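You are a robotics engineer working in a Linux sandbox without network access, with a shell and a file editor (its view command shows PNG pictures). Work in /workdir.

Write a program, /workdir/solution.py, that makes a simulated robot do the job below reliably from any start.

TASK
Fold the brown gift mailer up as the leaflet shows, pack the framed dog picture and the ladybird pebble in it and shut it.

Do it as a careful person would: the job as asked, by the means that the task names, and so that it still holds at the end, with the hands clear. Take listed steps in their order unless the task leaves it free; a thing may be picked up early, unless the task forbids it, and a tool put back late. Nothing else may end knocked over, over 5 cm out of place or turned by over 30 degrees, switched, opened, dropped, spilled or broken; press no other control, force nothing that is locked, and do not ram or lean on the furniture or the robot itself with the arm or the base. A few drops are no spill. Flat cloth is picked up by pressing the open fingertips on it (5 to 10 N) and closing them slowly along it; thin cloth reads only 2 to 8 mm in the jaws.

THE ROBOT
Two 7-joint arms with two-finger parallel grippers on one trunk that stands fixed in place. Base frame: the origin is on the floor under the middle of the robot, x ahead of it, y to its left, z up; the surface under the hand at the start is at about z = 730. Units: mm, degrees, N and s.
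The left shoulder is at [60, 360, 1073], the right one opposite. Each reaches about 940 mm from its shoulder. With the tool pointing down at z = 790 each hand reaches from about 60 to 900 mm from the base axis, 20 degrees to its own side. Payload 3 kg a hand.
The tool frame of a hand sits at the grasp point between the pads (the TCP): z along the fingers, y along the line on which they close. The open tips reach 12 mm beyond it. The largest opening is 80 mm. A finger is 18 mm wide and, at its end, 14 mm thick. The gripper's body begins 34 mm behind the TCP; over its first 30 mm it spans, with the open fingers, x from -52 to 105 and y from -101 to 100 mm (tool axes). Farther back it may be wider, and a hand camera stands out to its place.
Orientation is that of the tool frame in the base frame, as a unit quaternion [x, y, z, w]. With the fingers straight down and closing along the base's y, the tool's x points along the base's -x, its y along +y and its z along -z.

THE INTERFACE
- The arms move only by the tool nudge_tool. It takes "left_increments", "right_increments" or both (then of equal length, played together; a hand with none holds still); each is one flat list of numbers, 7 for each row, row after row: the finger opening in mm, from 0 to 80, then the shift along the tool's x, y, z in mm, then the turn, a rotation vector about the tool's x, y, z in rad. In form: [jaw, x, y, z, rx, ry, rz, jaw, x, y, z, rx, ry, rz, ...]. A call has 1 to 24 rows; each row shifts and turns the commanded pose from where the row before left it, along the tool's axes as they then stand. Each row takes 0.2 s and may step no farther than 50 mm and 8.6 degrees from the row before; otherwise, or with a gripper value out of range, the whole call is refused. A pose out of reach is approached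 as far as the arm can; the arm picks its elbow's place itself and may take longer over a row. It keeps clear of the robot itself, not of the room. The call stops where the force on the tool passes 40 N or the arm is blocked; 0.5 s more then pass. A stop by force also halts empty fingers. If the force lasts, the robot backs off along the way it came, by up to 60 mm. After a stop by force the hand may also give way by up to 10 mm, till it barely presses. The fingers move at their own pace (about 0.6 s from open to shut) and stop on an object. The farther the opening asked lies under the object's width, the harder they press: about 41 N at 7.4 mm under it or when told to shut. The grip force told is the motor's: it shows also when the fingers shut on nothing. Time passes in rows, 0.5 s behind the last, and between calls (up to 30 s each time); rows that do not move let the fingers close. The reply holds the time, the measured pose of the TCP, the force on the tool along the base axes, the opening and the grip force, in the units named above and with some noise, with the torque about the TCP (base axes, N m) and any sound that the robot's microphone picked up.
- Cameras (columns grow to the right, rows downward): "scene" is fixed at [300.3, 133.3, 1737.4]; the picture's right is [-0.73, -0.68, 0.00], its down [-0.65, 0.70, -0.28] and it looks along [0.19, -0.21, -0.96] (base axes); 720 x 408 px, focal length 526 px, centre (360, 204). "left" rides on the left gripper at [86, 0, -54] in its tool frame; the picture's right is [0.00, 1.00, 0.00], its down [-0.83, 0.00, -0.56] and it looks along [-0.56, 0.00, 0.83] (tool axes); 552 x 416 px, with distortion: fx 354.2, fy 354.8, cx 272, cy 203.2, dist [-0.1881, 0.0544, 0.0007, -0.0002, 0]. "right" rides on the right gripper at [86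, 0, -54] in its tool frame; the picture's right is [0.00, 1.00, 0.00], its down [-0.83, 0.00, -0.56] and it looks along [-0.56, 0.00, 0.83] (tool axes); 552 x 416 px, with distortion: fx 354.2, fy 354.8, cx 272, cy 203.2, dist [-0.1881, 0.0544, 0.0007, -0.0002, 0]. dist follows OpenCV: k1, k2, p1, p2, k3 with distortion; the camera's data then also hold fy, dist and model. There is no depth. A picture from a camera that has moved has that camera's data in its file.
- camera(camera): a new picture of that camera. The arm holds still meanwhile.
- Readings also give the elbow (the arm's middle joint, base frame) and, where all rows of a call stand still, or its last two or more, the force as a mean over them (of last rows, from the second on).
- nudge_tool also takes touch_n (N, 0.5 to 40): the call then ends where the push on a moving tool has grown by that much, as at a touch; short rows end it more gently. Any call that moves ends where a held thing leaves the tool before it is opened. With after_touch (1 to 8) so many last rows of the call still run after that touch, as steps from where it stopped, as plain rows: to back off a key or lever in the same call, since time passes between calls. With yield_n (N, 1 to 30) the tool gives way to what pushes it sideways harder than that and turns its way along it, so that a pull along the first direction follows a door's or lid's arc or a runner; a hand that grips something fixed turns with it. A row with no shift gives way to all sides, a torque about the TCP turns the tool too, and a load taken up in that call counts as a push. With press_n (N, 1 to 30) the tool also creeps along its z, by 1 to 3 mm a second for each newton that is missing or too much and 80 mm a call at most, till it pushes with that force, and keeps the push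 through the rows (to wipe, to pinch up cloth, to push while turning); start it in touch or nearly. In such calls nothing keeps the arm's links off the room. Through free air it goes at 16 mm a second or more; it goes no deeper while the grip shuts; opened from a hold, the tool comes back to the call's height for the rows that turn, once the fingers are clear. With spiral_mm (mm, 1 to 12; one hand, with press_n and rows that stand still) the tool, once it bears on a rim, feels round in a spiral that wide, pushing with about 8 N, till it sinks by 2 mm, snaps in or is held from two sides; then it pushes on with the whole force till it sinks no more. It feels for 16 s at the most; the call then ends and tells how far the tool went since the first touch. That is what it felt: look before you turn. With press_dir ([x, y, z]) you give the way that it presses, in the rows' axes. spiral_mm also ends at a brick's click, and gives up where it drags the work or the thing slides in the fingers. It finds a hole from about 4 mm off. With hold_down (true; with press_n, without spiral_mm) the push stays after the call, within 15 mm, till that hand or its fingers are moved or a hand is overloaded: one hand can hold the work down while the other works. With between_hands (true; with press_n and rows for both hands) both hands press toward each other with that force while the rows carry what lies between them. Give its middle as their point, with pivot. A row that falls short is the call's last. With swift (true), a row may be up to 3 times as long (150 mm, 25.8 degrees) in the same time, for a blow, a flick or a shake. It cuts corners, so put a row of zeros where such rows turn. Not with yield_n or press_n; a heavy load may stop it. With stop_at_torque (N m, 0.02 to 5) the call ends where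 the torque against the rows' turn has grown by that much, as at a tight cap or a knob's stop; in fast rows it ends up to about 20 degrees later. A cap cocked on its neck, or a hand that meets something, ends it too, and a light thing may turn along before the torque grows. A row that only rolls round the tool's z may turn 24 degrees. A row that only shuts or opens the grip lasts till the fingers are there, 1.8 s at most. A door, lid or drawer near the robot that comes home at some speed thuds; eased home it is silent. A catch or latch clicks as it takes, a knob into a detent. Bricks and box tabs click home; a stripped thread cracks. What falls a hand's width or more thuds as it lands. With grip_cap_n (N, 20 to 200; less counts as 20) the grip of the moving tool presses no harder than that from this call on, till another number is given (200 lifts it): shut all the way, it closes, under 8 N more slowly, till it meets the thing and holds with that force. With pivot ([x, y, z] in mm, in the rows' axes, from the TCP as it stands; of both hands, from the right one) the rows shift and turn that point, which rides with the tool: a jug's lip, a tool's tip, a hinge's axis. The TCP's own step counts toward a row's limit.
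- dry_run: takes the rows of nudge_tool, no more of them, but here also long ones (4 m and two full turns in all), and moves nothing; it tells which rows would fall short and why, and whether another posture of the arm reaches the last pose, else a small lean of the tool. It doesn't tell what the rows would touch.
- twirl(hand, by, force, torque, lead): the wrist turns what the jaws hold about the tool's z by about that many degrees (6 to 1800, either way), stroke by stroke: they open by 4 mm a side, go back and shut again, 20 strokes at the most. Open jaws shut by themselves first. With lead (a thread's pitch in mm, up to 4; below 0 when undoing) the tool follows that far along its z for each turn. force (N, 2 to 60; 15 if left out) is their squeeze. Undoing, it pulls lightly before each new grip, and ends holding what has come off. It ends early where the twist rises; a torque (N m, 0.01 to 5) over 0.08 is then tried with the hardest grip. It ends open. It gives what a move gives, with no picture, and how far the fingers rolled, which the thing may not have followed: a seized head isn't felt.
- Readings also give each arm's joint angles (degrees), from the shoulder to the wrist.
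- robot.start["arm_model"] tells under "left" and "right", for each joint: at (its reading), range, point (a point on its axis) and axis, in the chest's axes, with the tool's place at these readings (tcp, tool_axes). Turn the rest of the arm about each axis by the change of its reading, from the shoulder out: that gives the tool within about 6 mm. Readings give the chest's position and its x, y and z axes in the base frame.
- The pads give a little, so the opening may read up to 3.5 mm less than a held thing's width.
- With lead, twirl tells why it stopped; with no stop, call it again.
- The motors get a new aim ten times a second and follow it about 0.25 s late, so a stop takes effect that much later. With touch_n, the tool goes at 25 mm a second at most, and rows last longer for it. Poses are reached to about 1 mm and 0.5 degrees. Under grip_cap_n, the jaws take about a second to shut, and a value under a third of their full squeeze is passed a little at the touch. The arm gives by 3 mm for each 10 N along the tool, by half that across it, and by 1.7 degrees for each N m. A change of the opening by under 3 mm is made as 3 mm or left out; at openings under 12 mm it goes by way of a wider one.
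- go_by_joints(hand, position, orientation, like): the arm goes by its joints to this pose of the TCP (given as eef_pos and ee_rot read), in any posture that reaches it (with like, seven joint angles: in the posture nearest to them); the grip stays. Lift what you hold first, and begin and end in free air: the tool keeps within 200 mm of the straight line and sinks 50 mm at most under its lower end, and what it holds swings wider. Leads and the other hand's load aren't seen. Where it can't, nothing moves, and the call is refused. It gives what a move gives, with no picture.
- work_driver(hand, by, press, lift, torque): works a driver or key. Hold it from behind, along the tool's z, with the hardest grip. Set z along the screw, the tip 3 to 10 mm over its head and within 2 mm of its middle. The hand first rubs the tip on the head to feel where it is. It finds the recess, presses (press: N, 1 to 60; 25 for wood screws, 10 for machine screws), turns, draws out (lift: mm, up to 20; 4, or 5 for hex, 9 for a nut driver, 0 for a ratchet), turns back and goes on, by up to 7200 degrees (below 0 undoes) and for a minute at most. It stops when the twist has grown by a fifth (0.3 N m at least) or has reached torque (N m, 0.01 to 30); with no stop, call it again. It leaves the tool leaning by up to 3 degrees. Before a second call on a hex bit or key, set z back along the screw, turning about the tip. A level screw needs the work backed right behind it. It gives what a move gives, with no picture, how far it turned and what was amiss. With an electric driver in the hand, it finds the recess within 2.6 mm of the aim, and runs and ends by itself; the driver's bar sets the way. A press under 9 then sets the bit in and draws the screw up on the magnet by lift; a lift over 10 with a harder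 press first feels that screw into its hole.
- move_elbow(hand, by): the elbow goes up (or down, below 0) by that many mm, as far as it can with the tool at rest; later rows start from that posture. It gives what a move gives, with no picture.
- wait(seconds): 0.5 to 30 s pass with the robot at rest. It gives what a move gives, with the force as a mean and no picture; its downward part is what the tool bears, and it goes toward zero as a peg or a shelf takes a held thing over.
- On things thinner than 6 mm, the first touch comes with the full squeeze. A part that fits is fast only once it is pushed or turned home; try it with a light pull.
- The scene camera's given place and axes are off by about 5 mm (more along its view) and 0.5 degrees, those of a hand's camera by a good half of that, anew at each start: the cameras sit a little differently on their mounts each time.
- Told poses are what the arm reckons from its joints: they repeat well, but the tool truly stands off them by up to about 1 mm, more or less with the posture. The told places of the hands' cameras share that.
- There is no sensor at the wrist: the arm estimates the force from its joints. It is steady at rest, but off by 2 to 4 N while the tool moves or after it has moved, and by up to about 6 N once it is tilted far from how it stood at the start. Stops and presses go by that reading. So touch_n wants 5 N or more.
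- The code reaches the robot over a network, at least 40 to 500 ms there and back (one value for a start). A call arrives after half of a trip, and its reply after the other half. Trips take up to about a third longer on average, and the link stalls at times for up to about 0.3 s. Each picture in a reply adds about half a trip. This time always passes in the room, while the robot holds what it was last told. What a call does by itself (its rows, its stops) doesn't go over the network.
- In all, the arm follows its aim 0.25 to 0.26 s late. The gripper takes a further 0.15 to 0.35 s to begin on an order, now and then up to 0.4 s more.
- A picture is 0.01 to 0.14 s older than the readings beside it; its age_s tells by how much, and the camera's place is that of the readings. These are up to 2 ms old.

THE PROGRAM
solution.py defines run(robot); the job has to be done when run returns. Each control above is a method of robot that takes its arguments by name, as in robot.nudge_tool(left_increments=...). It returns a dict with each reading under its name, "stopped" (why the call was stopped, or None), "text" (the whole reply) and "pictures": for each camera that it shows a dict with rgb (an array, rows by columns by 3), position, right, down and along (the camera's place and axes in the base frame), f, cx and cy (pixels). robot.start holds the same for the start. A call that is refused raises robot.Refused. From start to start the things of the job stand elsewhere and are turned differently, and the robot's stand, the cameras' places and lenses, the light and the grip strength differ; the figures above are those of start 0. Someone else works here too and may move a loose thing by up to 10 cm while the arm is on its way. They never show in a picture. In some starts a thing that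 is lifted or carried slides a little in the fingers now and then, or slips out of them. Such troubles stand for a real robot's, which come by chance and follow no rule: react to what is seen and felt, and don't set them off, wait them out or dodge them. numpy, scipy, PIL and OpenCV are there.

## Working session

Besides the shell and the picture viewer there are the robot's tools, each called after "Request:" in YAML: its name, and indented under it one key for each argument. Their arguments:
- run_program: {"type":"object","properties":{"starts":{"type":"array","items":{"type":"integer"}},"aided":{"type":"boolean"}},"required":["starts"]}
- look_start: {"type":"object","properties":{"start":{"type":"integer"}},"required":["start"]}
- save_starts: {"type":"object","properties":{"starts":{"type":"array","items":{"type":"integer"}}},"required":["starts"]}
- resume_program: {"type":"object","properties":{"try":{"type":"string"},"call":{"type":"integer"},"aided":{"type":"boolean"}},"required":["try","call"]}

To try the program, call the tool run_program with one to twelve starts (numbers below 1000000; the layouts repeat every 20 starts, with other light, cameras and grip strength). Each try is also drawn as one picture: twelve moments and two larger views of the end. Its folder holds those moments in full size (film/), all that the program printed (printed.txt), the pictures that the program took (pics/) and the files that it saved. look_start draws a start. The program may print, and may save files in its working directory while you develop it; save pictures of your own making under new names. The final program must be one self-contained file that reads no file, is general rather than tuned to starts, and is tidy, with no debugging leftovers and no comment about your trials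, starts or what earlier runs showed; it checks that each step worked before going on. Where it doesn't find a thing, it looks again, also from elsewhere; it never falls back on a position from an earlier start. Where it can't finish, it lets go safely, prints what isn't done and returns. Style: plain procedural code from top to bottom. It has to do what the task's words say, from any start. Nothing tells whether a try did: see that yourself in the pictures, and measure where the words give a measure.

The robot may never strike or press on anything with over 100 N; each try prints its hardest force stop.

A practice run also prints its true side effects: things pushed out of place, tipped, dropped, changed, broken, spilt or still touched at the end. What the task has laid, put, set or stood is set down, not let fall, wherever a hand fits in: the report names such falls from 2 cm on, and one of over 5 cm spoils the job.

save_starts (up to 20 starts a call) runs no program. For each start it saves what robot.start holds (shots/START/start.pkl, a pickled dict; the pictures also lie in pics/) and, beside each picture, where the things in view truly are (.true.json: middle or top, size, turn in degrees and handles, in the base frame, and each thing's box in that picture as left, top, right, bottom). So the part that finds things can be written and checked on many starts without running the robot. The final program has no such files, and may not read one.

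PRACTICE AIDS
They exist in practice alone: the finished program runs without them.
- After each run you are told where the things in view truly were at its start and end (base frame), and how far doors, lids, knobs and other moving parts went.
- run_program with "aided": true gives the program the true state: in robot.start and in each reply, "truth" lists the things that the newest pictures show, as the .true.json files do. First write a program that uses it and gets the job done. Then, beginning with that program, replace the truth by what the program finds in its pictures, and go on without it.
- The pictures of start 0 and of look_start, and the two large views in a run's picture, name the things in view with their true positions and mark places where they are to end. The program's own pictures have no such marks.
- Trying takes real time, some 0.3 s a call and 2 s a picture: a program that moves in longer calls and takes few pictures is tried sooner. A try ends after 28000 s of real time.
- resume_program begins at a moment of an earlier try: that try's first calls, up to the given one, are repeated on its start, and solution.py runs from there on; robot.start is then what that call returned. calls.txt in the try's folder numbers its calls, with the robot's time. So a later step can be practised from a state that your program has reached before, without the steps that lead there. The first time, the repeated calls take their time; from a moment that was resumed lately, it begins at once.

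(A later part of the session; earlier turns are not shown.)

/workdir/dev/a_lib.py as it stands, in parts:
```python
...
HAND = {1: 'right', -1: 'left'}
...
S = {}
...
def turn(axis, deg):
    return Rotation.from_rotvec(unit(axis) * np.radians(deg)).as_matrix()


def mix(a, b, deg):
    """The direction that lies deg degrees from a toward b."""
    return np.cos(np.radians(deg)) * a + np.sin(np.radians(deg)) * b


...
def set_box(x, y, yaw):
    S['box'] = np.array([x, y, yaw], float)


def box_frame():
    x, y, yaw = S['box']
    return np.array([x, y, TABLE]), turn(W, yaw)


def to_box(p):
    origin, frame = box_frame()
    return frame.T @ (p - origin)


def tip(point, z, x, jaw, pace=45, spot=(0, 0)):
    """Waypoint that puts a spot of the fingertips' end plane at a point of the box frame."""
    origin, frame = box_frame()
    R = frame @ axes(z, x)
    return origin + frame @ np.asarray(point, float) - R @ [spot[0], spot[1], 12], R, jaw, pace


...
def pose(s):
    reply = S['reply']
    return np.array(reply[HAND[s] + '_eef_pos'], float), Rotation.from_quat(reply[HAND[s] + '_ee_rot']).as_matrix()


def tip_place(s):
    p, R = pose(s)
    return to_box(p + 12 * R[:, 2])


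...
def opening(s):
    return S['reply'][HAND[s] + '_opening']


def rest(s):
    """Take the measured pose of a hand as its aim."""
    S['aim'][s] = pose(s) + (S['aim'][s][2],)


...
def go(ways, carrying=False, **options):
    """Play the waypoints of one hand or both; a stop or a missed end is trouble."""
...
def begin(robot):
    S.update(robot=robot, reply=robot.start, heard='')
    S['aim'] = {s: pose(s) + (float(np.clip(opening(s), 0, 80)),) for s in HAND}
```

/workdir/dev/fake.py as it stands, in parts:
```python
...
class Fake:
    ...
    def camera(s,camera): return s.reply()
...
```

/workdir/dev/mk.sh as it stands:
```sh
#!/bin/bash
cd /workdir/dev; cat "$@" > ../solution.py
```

View /workdir/tmp/a.png

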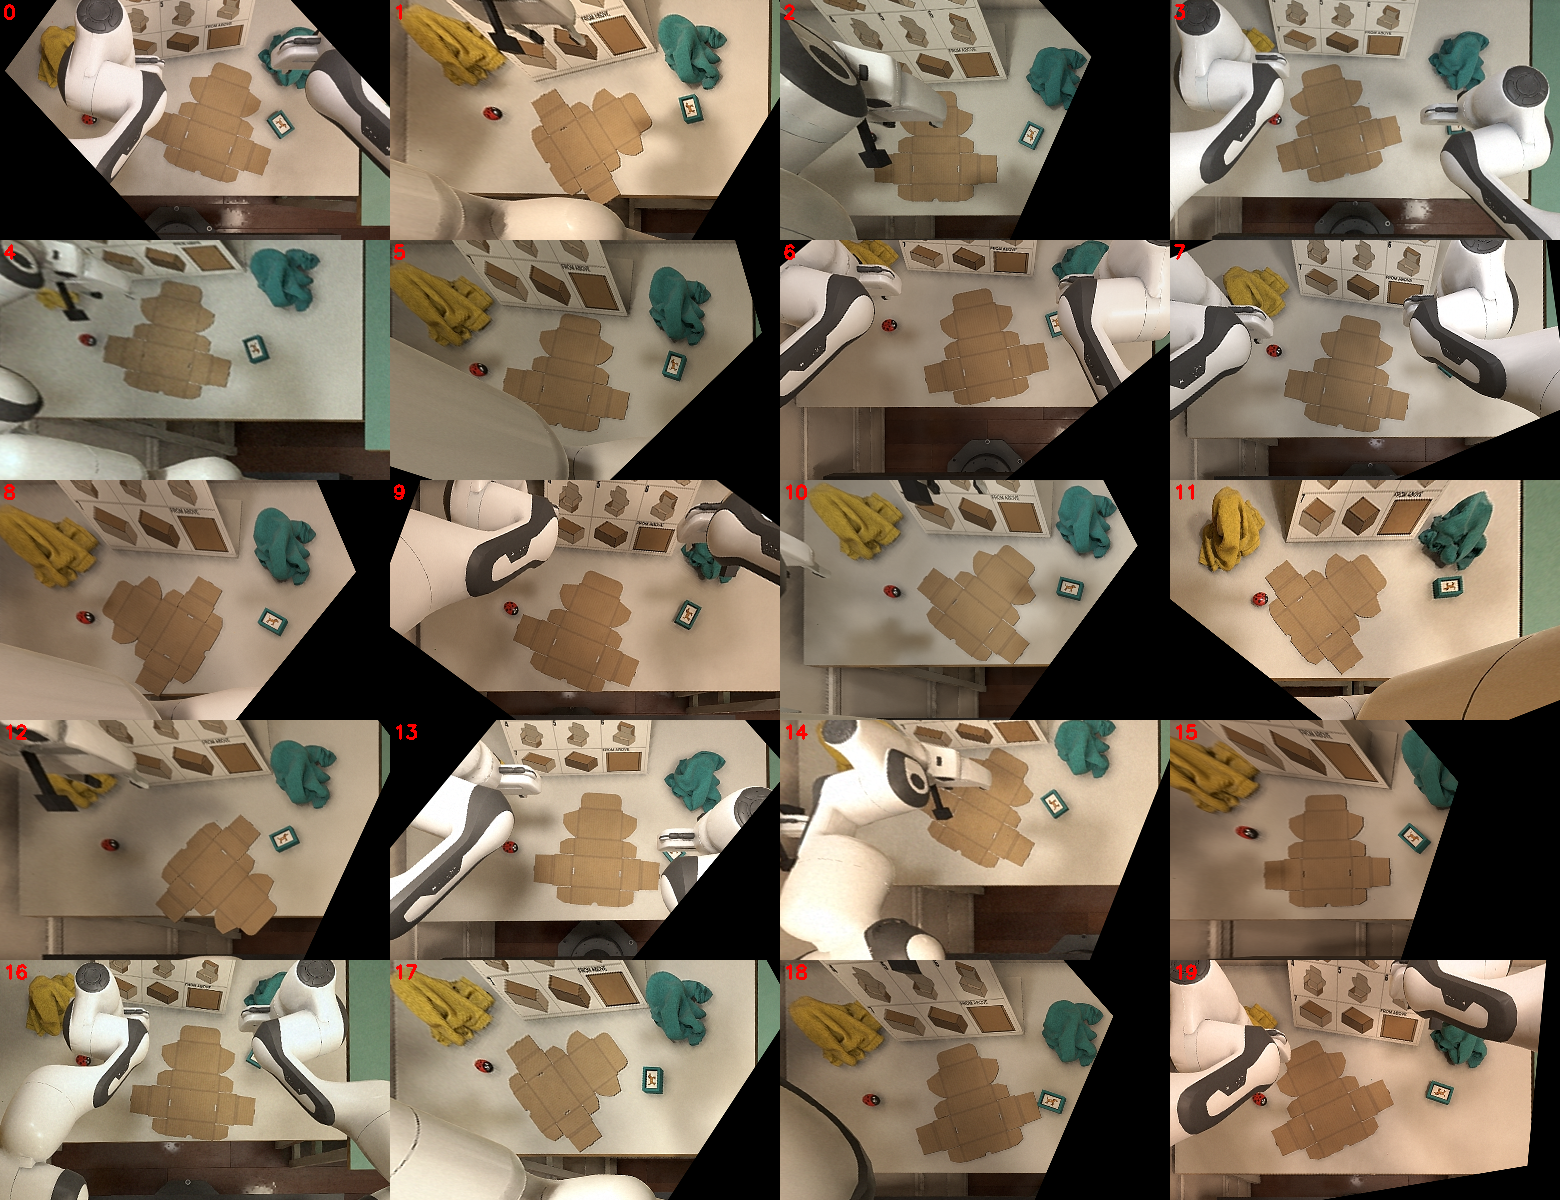

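```bash
cd /workdir/dev; cat > z_dev.py <<'E'
np.set_printoptions(precision=1, suppress=True, linewidth=160)
LOG=[]
def _truth_of(r):
    t=r.get('truth') or []
    if isinstance(t,dict): t=t.get('things',t)
    return t
def snap(c,tag=''):
    r=S['robot'].camera(camera=c)
    t=_truth_of(r)
    if r['pictures']:
        import pickle
        LOG.append(dict(tag=tag,cam=c,truth=t,box=np.array(S.get('box',(0,0,0))),time=r['time'],**{k:r[k] for k in r if 'eef' in k or 'ee_rot' in k or 'opening' in k}))
        pickle.dump(LOG,open('log.pkl','wb'))
    return r
def truth(tag='', show=True, cams=('scene',)):
    seen={}
    for c in cams:
        for x in _truth_of(snap(c,tag)): seen[x['name']]=x
    if show:
        m=seen.get('brown gift mailer')
        print(' ',tag,'T', (m['centre'],m['yaw'],m['tilt']) if m else None, ' '.join('%s=%.0f'%(n[18:].replace('left ','L').replace('right ','R').replace(' wall','').replace(' ',''),x['now']) for n,x in sorted(seen.items()) if 'now' in x and abs(x['now'])>1.5))
    return seen
def box_from_truth(cams=('scene',),tag=''):
    m=truth(tag,bool(tag),cams)['brown gift mailer']; set_box(m['centre'][0],m['centre'][1],m['yaw'])
def rep(s,tag=''):
    f=box_frame()[1].T@np.array(S['reply'][HAND[s]+'_ft_force'])
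    print(' ',tag,HAND[s][0],'tip',tip_place(s),'lag',box_frame()[1].T@(S['aim'][s][0]-pose(s)[0]),'F',f,'open',opening(s),S['reply'][HAND[s]+'_grasp_force'])
def run(robot):
    begin(robot)
    try: test(robot)
    except Trouble as e:
        import traceback
        print('TROUBLE',e,[f'{f.name}:{f.lineno}' for f in traceback.extract_tb(e.__traceback__)][1:-1])
        print([l[-260:] for l in S['reply']['text'].split('\n') if 'short' in l or 'reach' in l or 'other arm' in l][:2])
        for s in HAND: rep(s); print(S['reply'][HAND[s]+'_joint angles'])
        truth()
def jq(): print('  q',*[np.round(S['reply'][HAND[s]+'_joint angles']).astype(int) for s in (-1,1)])

def heard():
    h=[l[:150] for l in S['heard'].split('\n') if any(k in l.lower() for k in ('click','sound','heard','microphone'))]; S['heard']=''
    if h: print('   H',h)

def true_thing(name,cams=('scene',)):
    t=[x for n,x in truth('',False,cams).items() if name in n][0]
    return dict(name=name,at=t['centre'][:2],yaw=t['yaw'])
def things(cams=('scene',)):
    print('  ',[(n[-7:],np.round(to_box(np.array(x['centre']))).tolist(),x['yaw'],x.get('tilt')) for n,x in truth('',False,cams).items() if 'dog' in n or 'pebble' in n])
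E
cat > r1.py <<'E'
def slide(s, goal, mode):
    start = S['box'].copy()
    change = np.array(goal) - start
    change[2] = (change[2] + 180) % 360 - 180
    x = turn(W, -s * 0 - change[2] / 2) @ turn(W, -90) @ mix(-V, s * U, 60)
    x = box_frame()[1].T @ x
    go({s: [tip((0, 20, 90), -W, x, 80), tip((0, 20, 14), -W, x, 80, 25)]})
    rest(s)
    go({s: [tip((0, 20, 5), -W, x, 80, 5), tip((0, 20, 0), -W, x, 80, 2)]})
    rep(s,'pressed')
    way = []
    for part in np.linspace(0, 1, 12):
        set_box(*start + part * change)
        way.append(tip((0, 20, 0), -W, x, 80, 6))
    go({s: way}, **mode)
    rep(s,'slid'); jq()
    go({s: [tip((0, 20, 10), -W, x, 80, 5), tip((0, 20, 90), -W, x, 80)]})
    rest(s)
def test(robot):
    set_box(0,0,-90)
    go({s:[tip((s*250,420,290),-W,-V,80)] for s in HAND})
    truth('front',False,('left','right'))
    go({s:[tip((s*250,500,290),-W,s*U,80)] for s in HAND}); jq()
    box_from_truth(('left','right'),'side')
    s=1 if S['box'][1]<40 else -1
    y0=S['box'][1]
    slide(s,(430,0,-90), dict(press_n=10) if int(S['box'][0])%4 else {})
    set_box(0,0,-90)
    go({s:[tip((s*250,500,290),-W,s*U,80)] for s in HAND})
    box_from_truth(('left','right'),'after')
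E
./mk.sh a_lib.py c_fold.py d_side.py e_pack.py z_dev.py r1.py; for s in 12 1 11 17; do python3 fake.py $s; done
```

```text
  q [ 26 -14 -12 140  -3  54 -73] [ 23 -14  -9 140  -2  54 -74]
  q [ 26 -14 -12 140  -3  54 -73] [ 12  39  26 125 -42  25 -55]
calls 8 {'left': array([ 26., -14., -12., 140.,  -3.,  54., -73.]), 'right': array([-26., -17.,  39., 139.,  13.,  55., -86.])}
  q [ 23 -14  -9 140  -3  54 -74] [ 21 -13  -6 140  -2  54 -75]
  q [ 23 -14  -9 140  -3  54 -74] [ 26  35  14 127 -24  20 -29]
calls 7 {'left': array([ 23., -14.,  -9., 140.,  -3.,  54., -74.]), 'right': array([ -2., -14.,  16., 140.,   5.,  54., -80.])}
  q [ 19 -13  -5 140  -1  54 -75] [ 25 -14 -10 140  -3  54 -74]
  q [ 54  35  -9 127  17  19  -3] [ 25 -14 -10 140  -3  54 -74]
calls 8 {'left': array([ 44., -15., -29., 140.,  -9.,  54., -69.]), 'right': array([ 25., -14., -10., 140.,  -3.,  54., -74.])}
  q [ 20 -13  -6 140  -2  54 -75] [ 23 -14  -9 140  -3  54 -74]
  q [ 53  35  -8 128  15  19  -1] [ 23 -14  -9 140  -3  54 -74]
calls 7 {'left': array([ 41., -15., -26., 140.,  -8.,  54., -70.]), 'right': array([ 23., -14.,  -9., 140.,  -3.,  54., -74.])}
```

Request:
run_program:
  starts: [12,1,8,11,17,6]
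  aided: true

```text
start 12: the program crashed; ended at 2 s after 2 calls; force stops 0; side effects: none; picture: runs/047_start12/film.png
truly, at the start (base frame, mm): brown gift mailer middle [448.0, -43.0, 731.0], turned 136.0 degrees; framed dog picture middle [543.0, -303.0, 738.0], turned -65.0 degrees; brown gift mailer inside top [445.0, -46.0, 733.0], turned 136.0 degrees; ladybird pebble middle [524.0, 272.0, 740.0], turned -81.0 degrees; brown gift mailer left back ear middle [467.0, -171.0, 731.0], turned to 0.0 degrees (shut 90.0, open 0.0); brown gift mailer left lid wing middle [405.0, -224.0, 731.0], turned to 0.0 degrees (shut 90.0, open 0.0); brown gift mailer right front ear middle [429.0, 85.0, 731.0], turned to -0.0 degrees (shut 90.0, open 0.0); brown gift mailer left wall top middle [554.0, -144.0, 731.0], turned to -0.0 degrees (shut 90.0, open 0.0); brown gift mailer left outer wall middle [530.0, -121.0, 731.0], turned to -0.0 degrees (shut 90.0, open 0.0); brown gift mailer left inner wall middle [577.0, -166.0, 731.0], turned to -0.0 degrees (shut 90.0, open 0.0); brown gift mailer back wall middle [392.0, -102.0, 731.0], turned to -0.0 degrees (shut 90.0, open 0.0); brown gift mailer front wall middle [504.0, 15.0, 731.0], turned to 0.0 degrees (shut 90.0, open 0.0); brown gift mailer lid middle [337.0, -159.0, 731.0], turned to -0.0 degrees (shut 90.0, open 0.0); brown gift mailer left front ear middle [577.0, -56.0, 731.0], turned to -0.0 degrees (shut 90.0, open 0.0); brown gift mailer right outer wall middle [366.0, 35.0, 731.0], turned to -0.0 degrees (shut 90.0, open 0.0); brown gift mailer right wall top middle [343.0, 57.0, 731.0], turned to -0.0 degrees (shut 90.0, open 0.0)
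truly, at the end (base frame, mm): brown gift mailer middle [448.0, -43.0, 731.0], turned 136.0 degrees; framed dog picture middle [543.0, -303.0, 738.0], turned -65.0 degrees; brown gift mailer inside top [445.0, -46.0, 733.0], turned 136.0 degrees; ladybird pebble middle [524.0, 272.0, 740.0], turned -81.0 degrees; brown gift mailer left lid wing middle [405.0, -224.0, 731.0], turned to 0.0 degrees (shut 90.0, open 0.0); brown gift mailer left back ear middle [467.0, -171.0, 731.0], turned to 0.0 degrees (shut 90.0, open 0.0); brown gift mailer lid middle [337.0, -159.0, 731.0], turned to -0.0 degrees (shut 90.0, open 0.0); brown gift mailer tuck flap middle [285.0, -214.0, 731.0], turned to -0.0 degrees (shut 90.0, open 0.0); brown gift mailer back wall middle [392.0, -102.0, 731.0], turned to -0.0 degrees (shut 90.0, open 0.0); brown gift mailer right front ear middle [429.0, 85.0, 731.0], turned to -0.0 degrees (shut 90.0, open 0.0); brown gift mailer left outer wall middle [530.0, -121.0, 731.0], turned to -0.0 degrees (shut 90.0, open 0.0); brown gift mailer left wall top middle [554.0, -144.0, 731.0], turned to -0.0 degrees (shut 90.0, open 0.0); brown gift mailer left inner wall middle [577.0, -166.0, 731.0], turned to -0.0 degrees (shut 90.0, open 0.0); brown gift mailer right inner wall middle [319.0, 79.0, 731.0], turned to -0.0 degrees (shut 90.0, open 0.0); brown gift mailer right wall top middle [343.0, 57.0, 731.0], turned to -0.0 degrees (shut 90.0, open 0.0); brown gift mailer right lid wing middle [270.0, -95.0, 731.0], turned to 0.0 degrees (shut 90.0, open 0.0)
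truly, parts that move: brown gift mailer left back ear turns from 90 (shut) to 0 (open) degrees: 0 at the start, 0 to 0 on the way, 0 at the end; brown gift mailer left lid wing turns from 90 (shut) to 0 (open) degrees: 0 at the start, 0 to 0 on the way, 0 at the end; brown gift mailer right front ear turns from 90 (shut) to 0 (open) degrees: -0 at the start, -0 to -0 on the way, -0 at the end; brown gift mailer left wall top turns from 90 (shut) to 0 (open) degrees: -0 at the start, -0 to -0 on the way, -0 at the end; brown gift mailer left outer wall turns from 90 (shut) to 0 (open) degrees: -0 at the start, -0 to -0 on the way, -0 at the end; brown gift mailer left inner wall turns from 90 (shut) to 0 (open) degrees: -0 at the start, -0 to -0 on the way, -0 at the end; brown gift mailer back wall turns from 90 (shut) to 0 (open) degrees: -0 at the start, -0 to -0 on the way, -0 at the end; brown gift mailer front wall turns from 90 (shut) to 0 (open) degrees: 0 at the start, 0 to 0 on the way, 0 at the end
Traceback (most recent call last):
  File "solution.py", line 620, in run
    try: test(robot)
         ~~~~^^^^^^^
  File "solution.py", line 659, in test
    truth('front',False,('left','right'))
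    ~~~~~^^^^^^^^^^^^^^^^^^^^^^^^^^^^^^^^
  File "solution.py", line 608, in truth
    for x in _truth_of(snap(c,tag)): seen[x['name']]=x
                       ~~~~^^^^^^^
  File "solution.py", line 602, in snap
    LOG.append(dict(tag=tag,cam=c,truth=t,box=np.array(S.get('box',(0,0,0))),time=r['time'],**{k:r[k] for k in r if 'eef' in k or 'ee_rot' in k or 'opening' in k}))
                                                                                  ~^^^^^^^^
KeyError: 'time'

start 1: the program crashed; ended at 2 s after 2 calls; force stops 0; side effects: none; picture: runs/047_start1/film.png
truly, at the start (base frame, mm): brown gift mailer middle [444.0, 26.0, 731.0], turned -148.0 degrees; framed dog picture middle [576.0, -360.0, 738.0], turned 15.0 degrees; brown gift mailer inside top [446.0, 22.0, 733.0], turned -148.0 degrees; ladybird pebble middle [552.0, 291.0, 740.0], turned -72.0 degrees; brown gift mailer tuck flap middle [570.0, -174.0, 731.0], turned to -0.0 degrees (shut 90.0, open 0.0); brown gift mailer right lid wing middle [451.0, -160.0, 731.0], turned to 0.0 degrees (shut 90.0, open 0.0); brown gift mailer lid middle [530.0, -110.0, 731.0], turned to -0.0 degrees (shut 90.0, open 0.0); yellow painted t-shirt middle [746.0, 359.0, 762.0], its own corners (two of the hem, then the upper outer ends) [[667.0, 355.0, 731.0], [739.0, 363.0, 731.0], [795.0, 261.0, 731.0], [691.0, 436.0, 731.0]], the middle of its top edge [830.0, 337.0, 735.0], 20% lying open; brown gift mailer left lid wing middle [609.0, -60.0, 731.0], turned to 0.0 degrees (shut 90.0, open 0.0); brown gift mailer right back ear middle [400.0, -96.0, 731.0], turned to 0.0 degrees (shut 90.0, open 0.0); brown gift mailer back wall middle [487.0, -43.0, 731.0], turned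 to -0.0 degrees (shut 90.0, open 0.0); brown gift mailer left inner wall middle [594.0, 121.0, 731.0], turned to -0.0 degrees (shut 90.0, open 0.0); teal painting smock middle [749.0, -367.0, 754.0], its own corners (two of the hem, then the upper outer ends) [[762.0, -271.0, 735.0], [837.0, -453.0, 733.0], [773.0, -410.0, 738.0], [694.0, -373.0, 733.0]], the middle of its top edge [815.0, -343.0, 731.0], 20% lying open; brown gift mailer left wall top middle [567.0, 103.0, 731.0], turned to -0.0 degrees (shut 90.0, open 0.0); brown gift mailer left front ear middle [488.0, 148.0, 731.0], turned to -0.0 degrees (shut 90.0, open 0.0); brown gift mailer left back ear middle [573.0, 13.0, 731.0], turned to 0.0 degrees (shut 90.0, open 0.0)
truly, at the end (base frame, mm): brown gift mailer middle [444.0, 26.0, 731.0], turned -148.0 degrees; framed dog picture middle [576.0, -360.0, 738.0], turned 15.0 degrees; brown gift mailer inside top [446.0, 22.0, 733.0], turned -148.0 degrees; ladybird pebble middle [552.0, 291.0, 740.0], turned -72.0 degrees; brown gift mailer right lid wing middle [451.0, -160.0, 731.0], turned to 0.0 degrees (shut 90.0, open 0.0); brown gift mailer left front ear middle [488.0, 148.0, 731.0], turned to -0.0 degrees (shut 90.0, open 0.0); brown gift mailer right back ear middle [400.0, -96.0, 731.0], turned to 0.0 degrees (shut 90.0, open 0.0); brown gift mailer front wall middle [401.0, 94.0, 731.0], turned to 0.0 degrees (shut 90.0, open 0.0); brown gift mailer tuck flap middle [570.0, -174.0, 731.0], turned to -0.0 degrees (shut 90.0, open 0.0); brown gift mailer lid middle [530.0, -110.0, 731.0], turned to -0.0 degrees (shut 90.0, open 0.0); brown gift mailer left outer wall middle [540.0, 86.0, 731.0], turned to -0.0 degrees (shut 90.0, open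 0.0); brown gift mailer left wall top middle [567.0, 103.0, 731.0], turned to -0.0 degrees (shut 90.0, open 0.0); brown gift mailer left inner wall middle [594.0, 121.0, 731.0], turned to -0.0 degrees (shut 90.0, open 0.0); brown gift mailer back wall middle [487.0, -43.0, 731.0], turned to -0.0 degrees (shut 90.0, open 0.0); brown gift mailer right inner wall middle [294.0, -69.0, 731.0], turned to -0.0 degrees (shut 90.0, open 0.0); brown gift mailer right wall top middle [321.0, -52.0, 731.0], turned to -0.0 degrees (shut 90.0, open 0.0)
truly, parts that move: brown gift mailer tuck flap turns from 90 (shut) to 0 (open) degrees: -0 at the start, -0 to -0 on the way, -0 at the end; brown gift mailer right lid wing turns from 90 (shut) to 0 (open) degrees: 0 at the start, 0 to 0 on the way, 0 at the end; brown gift mailer lid turns from 90 (shut) to 0 (open) degrees: -0 at the start, -0 to -0 on the way, -0 at the end; brown gift mailer left lid wing turns from 90 (shut) to 0 (open) degrees: 0 at the start, 0 to 0 on the way, 0 at the end; brown gift mailer right back ear turns from 90 (shut) to 0 (open) degrees: 0 at the start, 0 to 0 on the way, 0 at the end; brown gift mailer back wall turns from 90 (shut) to 0 (open) degrees: -0 at the start, -0 to -0 on the way, -0 at the end; brown gift mailer left inner wall turns from 90 (shut) to 0 (open) degrees: -0 at the start, -0 to -0 on the way, -0 at the end; brown gift mailer left wall top turns from 90 (shut) to 0 (open) degrees: -0 at the start, -0 to -0 on the way, -0 at the end
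Traceback (most recent call last):
  File "solution.py", line 620, in run
    try: test(robot)
         ~~~~^^^^^^^
  File "solution.py", line 659, in test
    truth('front',False,('left','right'))
    ~~~~~^^^^^^^^^^^^^^^^^^^^^^^^^^^^^^^^
  File "solution.py", line 608, in truth
    for x in _truth_of(snap(c,tag)): seen[x['name']]=x
                       ~~~~^^^^^^^
  File "solution.py", line 602, in snap
    LOG.append(dict(tag=tag,cam=c,truth=t,box=np.array(S.get('box',(0,0,0))),time=r['time'],**{k:r[k] for k in r if 'eef' in k or 'ee_rot' in k or 'opening' in k}))
                                                                                  ~^^^^^^^^
KeyError: 'time'

start 8: the program crashed; ended at 3 s after 2 calls; force stops 0; side effects: none; picture: runs/047_start8/film.png
truly, at the start (base frame, mm): brown gift mailer middle [432.0, 39.0, 731.0], turned -32.0 degrees; framed dog picture middle [472.0, -279.0, 738.0], turned -119.0 degrees; brown gift mailer inside top [434.0, 42.0, 733.0], turned -32.0 degrees; ladybird pebble middle [493.0, 337.0, 740.0], turned -86.0 degrees; brown gift mailer tuck flap middle [556.0, 240.0, 731.0], turned to -0.0 degrees (shut 90.0, open 0.0); brown gift mailer lid middle [516.0, 176.0, 731.0], turned to -0.0 degrees (shut 90.0, open 0.0); brown gift mailer left lid wing middle [437.0, 225.0, 731.0], turned to 0.0 degrees (shut 90.0, open 0.0); yellow painted t-shirt middle [696.0, 410.0, 762.0], its own corners (two of the hem, then the upper outer ends) [[617.0, 405.0, 731.0], [689.0, 414.0, 731.0], [745.0, 311.0, 731.0], [641.0, 486.0, 731.0]], the middle of its top edge [780.0, 387.0, 735.0], 20% lying open; brown gift mailer right lid wing middle [596.0, 127.0, 731.0], turned to 0.0 degrees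 (shut 90.0, open 0.0); brown gift mailer back wall middle [475.0, 108.0, 731.0], turned to -0.0 degrees (shut 90.0, open 0.0); brown gift mailer left back ear middle [386.0, 160.0, 731.0], turned to 0.0 degrees (shut 90.0, open 0.0); brown gift mailer right back ear middle [561.0, 53.0, 731.0], turned to 0.0 degrees (shut 90.0, open 0.0); teal painting smock middle [699.0, -317.0, 754.0], its own corners (two of the hem, then the upper outer ends) [[712.0, -221.0, 735.0], [787.0, -403.0, 733.0], [724.0, -360.0, 738.0], [644.0, -322.0, 733.0]], the middle of its top edge [765.0, -293.0, 731.0], 20% lying open; brown gift mailer right front ear middle [478.0, -82.0, 731.0], turned to -0.0 degrees (shut 90.0, open 0.0); brown gift mailer right inner wall middle [583.0, -54.0, 731.0], turned to -0.0 degrees (shut 90.0, open 0.0); brown gift mailer left outer wall middle [336.0, 98.0, 731.0], turned to -0.0 degrees (shut 90.0, open 0.0)
truly, at the end (base frame, mm): brown gift mailer middle [432.0, 39.0, 731.0], turned -32.0 degrees; framed dog picture middle [472.0, -279.0, 738.0], turned -119.0 degrees; brown gift mailer inside top [434.0, 42.0, 733.0], turned -32.0 degrees; ladybird pebble middle [493.0, 337.0, 740.0], turned -86.0 degrees; brown gift mailer left lid wing middle [437.0, 225.0, 731.0], turned to 0.0 degrees (shut 90.0, open 0.0); brown gift mailer left back ear middle [386.0, 160.0, 731.0], turned to 0.0 degrees (shut 90.0, open 0.0); brown gift mailer lid middle [516.0, 176.0, 731.0], turned to -0.0 degrees (shut 90.0, open 0.0); brown gift mailer tuck flap middle [556.0, 240.0, 731.0], turned to -0.0 degrees (shut 90.0, open 0.0); brown gift mailer back wall middle [475.0, 108.0, 731.0], turned to -0.0 degrees (shut 90.0, open 0.0); brown gift mailer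 left outer wall middle [336.0, 98.0, 731.0], turned to -0.0 degrees (shut 90.0, open 0.0); brown gift mailer left wall top middle [308.0, 115.0, 731.0], turned to -0.0 degrees (shut 90.0, open 0.0); brown gift mailer right front ear middle [478.0, -82.0, 731.0], turned to -0.0 degrees (shut 90.0, open 0.0); brown gift mailer left inner wall middle [281.0, 132.0, 731.0], turned to -0.0 degrees (shut 90.0, open 0.0); brown gift mailer right lid wing middle [596.0, 127.0, 731.0], turned to 0.0 degrees (shut 90.0, open 0.0); brown gift mailer front wall middle [390.0, -30.0, 731.0], turned to 0.0 degrees (shut 90.0, open 0.0); brown gift mailer right back ear middle [561.0, 53.0, 731.0], turned to 0.0 degrees (shut 90.0, open 0.0)
truly, parts that move: brown gift mailer tuck flap turns from 90 (shut) to 0 (open) degrees: -0 at the start, -0 to -0 on the way, -0 at the end; brown gift mailer lid turns from 90 (shut) to 0 (open) degrees: -0 at the start, -0 to -0 on the way, -0 at the end; brown gift mailer left lid wing turns from 90 (shut) to 0 (open) degrees: 0 at the start, 0 to 0 on the way, 0 at the end; brown gift mailer right lid wing turns from 90 (shut) to 0 (open) degrees: 0 at the start, 0 to 0 on the way, 0 at the end; brown gift mailer back wall turns from 90 (shut) to 0 (open) degrees: -0 at the start, -0 to -0 on the way, -0 at the end; brown gift mailer left back ear turns from 90 (shut) to 0 (open) degrees: 0 at the start, 0 to 0 on the way, 0 at the end; brown gift mailer right back ear turns from 90 (shut) to 0 (open) degrees: 0 at the start, 0 to 0 on the way, 0 at the end; brown gift mailer right front ear turns from 90 (shut) to 0 (open) degrees: -0 at the start, -0 to -0 on the way, -0 at the end
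Traceback (most recent call last):
  File "solution.py", line 620, in run
    try: test(robot)
         ~~~~^^^^^^^
  File "solution.py", line 659, in test
    truth('front',False,('left','right'))
    ~~~~~^^^^^^^^^^^^^^^^^^^^^^^^^^^^^^^^
  File "solution.py", line 608, in truth
    for x in _truth_of(snap(c,tag)): seen[x['name']]=x
                       ~~~~^^^^^^^
  File "solution.py", line 602, in snap
    LOG.append(dict(tag=tag,cam=c,truth=t,box=np.array(S.get('box',(0,0,0))),time=r['time'],**{k:r[k] for k in r if 'eef' in k or 'ee_rot' in k or 'opening' in k}))
                                                                                  ~^^^^^^^^
KeyError: 'time'

start 11: the program crashed; ended at 3 s after 2 calls; force stops 0; side effects: none; picture: runs/047_start11/film.png
truly, at the start (base frame, mm): brown gift mailer middle [494.0, 174.0, 731.0], turned -142.0 degrees; framed dog picture middle [586.0, -260.0, 738.0], turned 95.0 degrees; brown gift mailer inside top [496.0, 171.0, 733.0], turned -142.0 degrees; ladybird pebble middle [549.0, 356.0, 740.0], turned -92.0 degrees; teal painting smock middle [749.0, -267.0, 754.0], its own corners (two of the hem, then the upper outer ends) [[762.0, -171.0, 735.0], [837.0, -353.0, 733.0], [773.0, -310.0, 738.0], [694.0, -273.0, 733.0]], the middle of its top edge [815.0, -243.0, 731.0], 20% lying open; brown gift mailer tuck flap middle [640.0, -11.0, 731.0], turned to -0.0 degrees (shut 90.0, open 0.0); mailer leaflet middle [840.0, 61.0, 863.0], turned -89.0 degrees; brown gift mailer right lid wing middle [520.0, -10.0, 731.0], turned to 0.0 degrees (shut 90.0, open 0.0); brown gift mailer left front ear middle [524.0, 300.0, 731.0], turned to -0.0 degrees (shut 90.0, open 0.0);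 brown gift mailer lid middle [593.0, 48.0, 731.0], turned to -0.0 degrees (shut 90.0, open 0.0); brown gift mailer left inner wall middle [633.0, 285.0, 731.0], turned to -0.0 degrees (shut 90.0, open 0.0); brown gift mailer left wall top middle [608.0, 265.0, 731.0], turned to -0.0 degrees (shut 90.0, open 0.0); brown gift mailer left outer wall middle [582.0, 244.0, 731.0], turned to -0.0 degrees (shut 90.0, open 0.0); yellow painted t-shirt middle [746.0, 459.0, 762.0], its own corners (two of the hem, then the upper outer ends) [[667.0, 455.0, 731.0], [739.0, 463.0, 731.0], [795.0, 361.0, 731.0], [691.0, 536.0, 731.0]], the middle of its top edge [830.0, 437.0, 735.0], 20% lying open; brown gift mailer left lid wing middle [667.0, 106.0, 731.0], turned to 0.0 degrees (shut 90.0, open 0.0); brown gift mailer front wall middle [443.0, 237.0, 731.0], turned to 0.0 degrees (shut 90.0, open 0.0)
truly, at the end (base frame, mm): brown gift mailer middle [494.0, 174.0, 731.0], turned -142.0 degrees; framed dog picture middle [586.0, -260.0, 738.0], turned 95.0 degrees; brown gift mailer inside top [496.0, 171.0, 733.0], turned -142.0 degrees; ladybird pebble middle [549.0, 356.0, 740.0], turned -92.0 degrees; brown gift mailer front wall middle [443.0, 237.0, 731.0], turned to 0.0 degrees (shut 90.0, open 0.0); brown gift mailer right front ear middle [364.0, 173.0, 731.0], turned to -0.0 degrees (shut 90.0, open 0.0); brown gift mailer left front ear middle [524.0, 300.0, 731.0], turned to -0.0 degrees (shut 90.0, open 0.0); brown gift mailer right outer wall middle [405.0, 104.0, 731.0], turned to -0.0 degrees (shut 90.0, open 0.0); brown gift mailer left outer wall middle [582.0, 244.0, 731.0], turned to -0.0 degrees (shut 90.0, open 0.0); brown gift mailer right wall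 top middle [379.0, 83.0, 731.0], turned to -0.0 degrees (shut 90.0, open 0.0); brown gift mailer back wall middle [544.0, 110.0, 731.0], turned to -0.0 degrees (shut 90.0, open 0.0); brown gift mailer left wall top middle [608.0, 265.0, 731.0], turned to -0.0 degrees (shut 90.0, open 0.0); brown gift mailer right inner wall middle [354.0, 64.0, 731.0], turned to -0.0 degrees (shut 90.0, open 0.0); brown gift mailer right back ear middle [463.0, 48.0, 731.0], turned to 0.0 degrees (shut 90.0, open 0.0); brown gift mailer left inner wall middle [633.0, 285.0, 731.0], turned to -0.0 degrees (shut 90.0, open 0.0); brown gift mailer left back ear middle [623.0, 175.0, 731.0], turned to 0.0 degrees (shut 90.0, open 0.0)
truly, parts that move: brown gift mailer tuck flap turns from 90 (shut) to 0 (open) degrees: -0 at the start, -0 to -0 on the way, -0 at the end; brown gift mailer right lid wing turns from 90 (shut) to 0 (open) degrees: 0 at the start, 0 to 0 on the way, 0 at the end; brown gift mailer left front ear turns from 90 (shut) to 0 (open) degrees: -0 at the start, -0 to -0 on the way, -0 at the end; brown gift mailer lid turns from 90 (shut) to 0 (open) degrees: -0 at the start, -0 to -0 on the way, -0 at the end; brown gift mailer left inner wall turns from 90 (shut) to 0 (open) degrees: -0 at the start, -0 to -0 on the way, -0 at the end; brown gift mailer left wall top turns from 90 (shut) to 0 (open) degrees: -0 at the start, -0 to -0 on the way, -0 at the end; brown gift mailer left outer wall turns from 90 (shut) to 0 (open) degrees: -0 at the start, -0 to -0 on the way, -0 at the end; brown gift mailer left lid wing turns from 90 (shut) to 0 (open) degrees: 0 at the start, 0 to 0 on the way, 0 at the end
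Traceback (most recent call last):
  File "solution.py", line 620, in run
    try: test(robot)
         ~~~~^^^^^^^
  File "solution.py", line 659, in test
    truth('front',False,('left','right'))
    ~~~~~^^^^^^^^^^^^^^^^^^^^^^^^^^^^^^^^
  File "solution.py", line 608, in truth
    for x in _truth_of(snap(c,tag)): seen[x['name']]=x
                       ~~~~^^^^^^^
  File "solution.py", line 602, in snap
    LOG.append(dict(tag=tag,cam=c,truth=t,box=np.array(S.get('box',(0,0,0))),time=r['time'],**{k:r[k] for k in r if 'eef' in k or 'ee_rot' in k or 'opening' in k}))
                                                                                  ~^^^^^^^^
KeyError: 'time'

start 17: the program crashed; ended at 3 s after 2 calls; force stops 0; side effects: none; picture: runs/047_start17/film.png
truly, at the start (base frame, mm): brown gift mailer middle [491.0, 106.0, 731.0], turned -144.0 degrees; framed dog picture middle [530.0, -228.0, 738.0], turned -3.0 degrees; brown gift mailer inside top [493.0, 103.0, 733.0], turned -144.0 degrees; ladybird pebble middle [577.0, 328.0, 740.0], turned -101.0 degrees; teal painting smock middle [749.0, -317.0, 754.0], its own corners (two of the hem, then the upper outer ends) [[762.0, -221.0, 735.0], [837.0, -403.0, 733.0], [774.0, -360.0, 738.0], [694.0, -322.0, 733.0]], the middle of its top edge [815.0, -293.0, 731.0], 20% lying open; brown gift mailer tuck flap middle [629.0, -85.0, 731.0], turned to -0.0 degrees (shut 90.0, open 0.0); brown gift mailer left front ear middle [528.0, 231.0, 731.0], turned to -0.0 degrees (shut 90.0, open 0.0); brown gift mailer front wall middle [444.0, 172.0, 731.0], turned to 0.0 degrees (shut 90.0, open 0.0); brown gift mailer left outer wall middle [583.0, 172.0, 731.0], turned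 to -0.0 degrees (shut 90.0, open 0.0); brown gift mailer right lid wing middle [509.0, -79.0, 731.0], turned to 0.0 degrees (shut 90.0, open 0.0); brown gift mailer left wall top middle [609.0, 192.0, 731.0], turned to -0.0 degrees (shut 90.0, open 0.0); brown gift mailer lid middle [585.0, -24.0, 731.0], turned to -0.0 degrees (shut 90.0, open 0.0); mailer leaflet middle [846.0, 4.0, 863.0], turned -85.0 degrees; brown gift mailer left inner wall middle [635.0, 210.0, 731.0], turned to -0.0 degrees (shut 90.0, open 0.0); brown gift mailer right front ear middle [362.0, 111.0, 731.0], turned to -0.0 degrees (shut 90.0, open 0.0); brown gift mailer left back ear middle [621.0, 102.0, 731.0], turned to 0.0 degrees (shut 90.0, open 0.0)
truly, at the end (base frame, mm): brown gift mailer middle [491.0, 106.0, 731.0], turned -144.0 degrees; framed dog picture middle [530.0, -228.0, 738.0], turned -3.0 degrees; brown gift mailer inside top [493.0, 103.0, 733.0], turned -144.0 degrees; ladybird pebble middle [577.0, 328.0, 740.0], turned -101.0 degrees; brown gift mailer front wall middle [444.0, 172.0, 731.0], turned to 0.0 degrees (shut 90.0, open 0.0); brown gift mailer left front ear middle [528.0, 231.0, 731.0], turned to -0.0 degrees (shut 90.0, open 0.0); brown gift mailer right front ear middle [362.0, 111.0, 731.0], turned to -0.0 degrees (shut 90.0, open 0.0); brown gift mailer left outer wall middle [583.0, 172.0, 731.0], turned to -0.0 degrees (shut 90.0, open 0.0); brown gift mailer right lid wing middle [509.0, -79.0, 731.0], turned to 0.0 degrees (shut 90.0, open 0.0); brown gift mailer left wall top middle [609.0, 192.0, 731.0], turned to -0.0 degrees (shut 90.0, open 0.0); brown gift mailer right outer wall middle [400.0, 40.0, 731.0], turned to -0.0 degrees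 (shut 90.0, open 0.0); brown gift mailer left inner wall middle [635.0, 210.0, 731.0], turned to -0.0 degrees (shut 90.0, open 0.0); brown gift mailer right back ear middle [455.0, -18.0, 731.0], turned to 0.0 degrees (shut 90.0, open 0.0); brown gift mailer right wall top middle [373.0, 21.0, 731.0], turned to -0.0 degrees (shut 90.0, open 0.0); brown gift mailer back wall middle [539.0, 40.0, 731.0], turned to -0.0 degrees (shut 90.0, open 0.0); brown gift mailer left back ear middle [621.0, 102.0, 731.0], turned to 0.0 degrees (shut 90.0, open 0.0)
truly, parts that move: brown gift mailer tuck flap turns from 90 (shut) to 0 (open) degrees: -0 at the start, -0 to -0 on the way, -0 at the end; brown gift mailer left front ear turns from 90 (shut) to 0 (open) degrees: -0 at the start, -0 to -0 on the way, -0 at the end; brown gift mailer front wall turns from 90 (shut) to 0 (open) degrees: 0 at the start, 0 to 0 on the way, 0 at the end; brown gift mailer left outer wall turns from 90 (shut) to 0 (open) degrees: -0 at the start, -0 to -0 on the way, -0 at the end; brown gift mailer right lid wing turns from 90 (shut) to 0 (open) degrees: 0 at the start, 0 to 0 on the way, 0 at the end; brown gift mailer left wall top turns from 90 (shut) to 0 (open) degrees: -0 at the start, -0 to -0 on the way, -0 at the end; brown gift mailer lid turns from 90 (shut) to 0 (open) degrees: -0 at the start, -0 to -0 on the way, -0 at the end; brown gift mailer left inner wall turns from 90 (shut) to 0 (open) degrees: -0 at the start, -0 to -0 on the way, -0 at the end
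Traceback (most recent call last):
  File "solution.py", line 620, in run
    try: test(robot)
         ~~~~^^^^^^^
  File "solution.py", line 659, in test
    truth('front',False,('left','right'))
    ~~~~~^^^^^^^^^^^^^^^^^^^^^^^^^^^^^^^^
  File "solution.py", line 608, in truth
    for x in _truth_of(snap(c,tag)): seen[x['name']]=x
                       ~~~~^^^^^^^
  File "solution.py", line 602, in snap
    LOG.append(dict(tag=tag,cam=c,truth=t,box=np.array(S.get('box',(0,0,0))),time=r['time'],**{k:r[k] for k in r if 'eef' in k or 'ee_rot' in k or 'opening' in k}))
                                                                                  ~^^^^^^^^
KeyError: 'time'

start 6: the program crashed; ended at 3 s after 2 calls; force stops 0; side effects: none; picture: runs/047_start6/film.png
truly, at the start (base frame, mm): brown gift mailer middle [524.0, -48.0, 731.0], turned -79.0 degrees; framed dog picture middle [671.0, -284.0, 738.0], turned -162.0 degrees; brown gift mailer inside top [528.0, -47.0, 733.0], turned -79.0 degrees; ladybird pebble middle [665.0, 275.0, 740.0], turned -77.0 degrees; brown gift mailer left lid wing middle [663.0, 76.0, 731.0], turned to 0.0 degrees (shut 90.0, open 0.0); brown gift mailer left back ear middle [582.0, 69.0, 731.0], turned to 0.0 degrees (shut 90.0, open 0.0); brown gift mailer right inner wall middle [559.0, -222.0, 731.0], turned to -0.0 degrees (shut 90.0, open 0.0); brown gift mailer left inner wall middle [489.0, 127.0, 731.0], turned to -0.0 degrees (shut 90.0, open 0.0); brown gift mailer left wall top middle [495.0, 95.0, 731.0], turned to -0.0 degrees (shut 90.0, open 0.0); brown gift mailer right wall top middle [553.0, -191.0, 731.0], turned to -0.0 degrees (shut 90.0, open 0.0); yellow painted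 t-shirt middle [846.0, 359.0, 762.0], its own corners (two of the hem, then the upper outer ends) [[767.0, 355.0, 731.0], [839.0, 363.0, 731.0], [895.0, 261.0, 731.0], [791.0, 436.0, 731.0]], the middle of its top edge [930.0, 337.0, 735.0], 20% lying open; brown gift mailer left outer wall middle [502.0, 63.0, 731.0], turned to -0.0 degrees (shut 90.0, open 0.0); brown gift mailer right outer wall middle [546.0, -158.0, 731.0], turned to -0.0 degrees (shut 90.0, open 0.0); brown gift mailer right back ear middle [622.0, -132.0, 731.0], turned to 0.0 degrees (shut 90.0, open 0.0); brown gift mailer lid middle [681.0, -16.0, 731.0], turned to -0.0 degrees (shut 90.0, open 0.0); brown gift mailer tuck flap middle [755.0, -1.0, 731.0], turned to -0.0 degrees (shut 90.0, open 0.0)
truly, at the end (base frame, mm): brown gift mailer middle [524.0, -48.0, 731.0], turned -79.0 degrees; framed dog picture middle [671.0, -284.0, 738.0], turned -162.0 degrees; brown gift mailer inside top [528.0, -47.0, 733.0], turned -79.0 degrees; ladybird pebble middle [665.0, 275.0, 740.0], turned -77.0 degrees; brown gift mailer right front ear middle [466.0, -164.0, 731.0], turned to -0.0 degrees (shut 90.0, open 0.0); brown gift mailer left inner wall middle [489.0, 127.0, 731.0], turned to -0.0 degrees (shut 90.0, open 0.0); brown gift mailer right inner wall middle [559.0, -222.0, 731.0], turned to -0.0 degrees (shut 90.0, open 0.0); brown gift mailer right wall top middle [553.0, -191.0, 731.0], turned to -0.0 degrees (shut 90.0, open 0.0); brown gift mailer right outer wall middle [546.0, -158.0, 731.0], turned to -0.0 degrees (shut 90.0, open 0.0); brown gift mailer left wall top middle [495.0, 95.0, 731.0], turned to -0.0 degrees (shut 90.0, open 0.0); brown gift mailer front wall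 middle [445.0, -64.0, 731.0], turned to 0.0 degrees (shut 90.0, open 0.0); brown gift mailer left outer wall middle [502.0, 63.0, 731.0], turned to -0.0 degrees (shut 90.0, open 0.0); brown gift mailer left front ear middle [426.0, 37.0, 731.0], turned to -0.0 degrees (shut 90.0, open 0.0); brown gift mailer right back ear middle [622.0, -132.0, 731.0], turned to 0.0 degrees (shut 90.0, open 0.0); brown gift mailer left back ear middle [582.0, 69.0, 731.0], turned to 0.0 degrees (shut 90.0, open 0.0); brown gift mailer back wall middle [603.0, -32.0, 731.0], turned to -0.0 degrees (shut 90.0, open 0.0)
truly, parts that move: brown gift mailer left lid wing turns from 90 (shut) to 0 (open) degrees: 0 at the start, 0 to 0 on the way, 0 at the end; brown gift mailer left back ear turns from 90 (shut) to 0 (open) degrees: 0 at the start, 0 to 0 on the way, 0 at the end; brown gift mailer right inner wall turns from 90 (shut) to 0 (open) degrees: -0 at the start, -0 to -0 on the way, -0 at the end; brown gift mailer left inner wall turns from 90 (shut) to 0 (open) degrees: -0 at the start, -0 to -0 on the way, -0 at the end; brown gift mailer left wall top turns from 90 (shut) to 0 (open) degrees: -0 at the start, -0 to -0 on the way, -0 at the end; brown gift mailer right wall top turns from 90 (shut) to 0 (open) degrees: -0 at the start, -0 to -0 on the way, -0 at the end; brown gift mailer left outer wall turns from 90 (shut) to 0 (open) degrees: -0 at the start, -0 to -0 on the way, -0 at the end; brown gift mailer right outer wall turns from 90 (shut) to 0 (open) degrees: -0 at the start, -0 to -0 on the way, -0 at the end
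Traceback (most recent call last):
  File "solution.py", line 620, in run
    try: test(robot)
         ~~~~^^^^^^^
  File "solution.py", line 659, in test
    truth('front',False,('left','right'))
    ~~~~~^^^^^^^^^^^^^^^^^^^^^^^^^^^^^^^^
  File "solution.py", line 608, in truth
    for x in _truth_of(snap(c,tag)): seen[x['name']]=x
                       ~~~~^^^^^^^
  File "solution.py", line 602, in snap
    LOG.append(dict(tag=tag,cam=c,truth=t,box=np.array(S.get('box',(0,0,0))),time=r['time'],**{k:r[k] for k in r if 'eef' in k or 'ee_rot' in k or 'opening' in k}))
                                                                                  ~^^^^^^^^
KeyError: 'time'
```

```bash
cd /workdir/dev; sed -i "s/time=r\['time'\],\*\*{k:r\[k\] for k in r if/**{k:S['reply'][k] for k in S['reply'] if k=='time' or/" z_dev.py; grep -n "LOG.append" z_dev.py; ./mk.sh a_lib.py c_fold.py d_side.py e_pack.py z_dev.py r1.py; python3 fake.py 12
```

```text
12:        LOG.append(dict(tag=tag,cam=c,truth=t,box=np.array(S.get('box',(0,0,0))),**{k:S['reply'][k] for k in S['reply'] if k=='time' or 'eef' in k or 'ee_rot' in k or 'opening' in k}))
  q [ 26 -14 -12 140  -3  54 -73] [ 23 -14  -9 140  -2  54 -74]
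  q [ 26 -14 -12 140  -3  54 -73] [ 12  39  26 125 -42  25 -55]
calls 8 {'left': array([ 26., -14., -12., 140.,  -3.,  54., -73.]), 'right': array([-26., -17.,  39., 139.,  13.,  55., -86.])}
```

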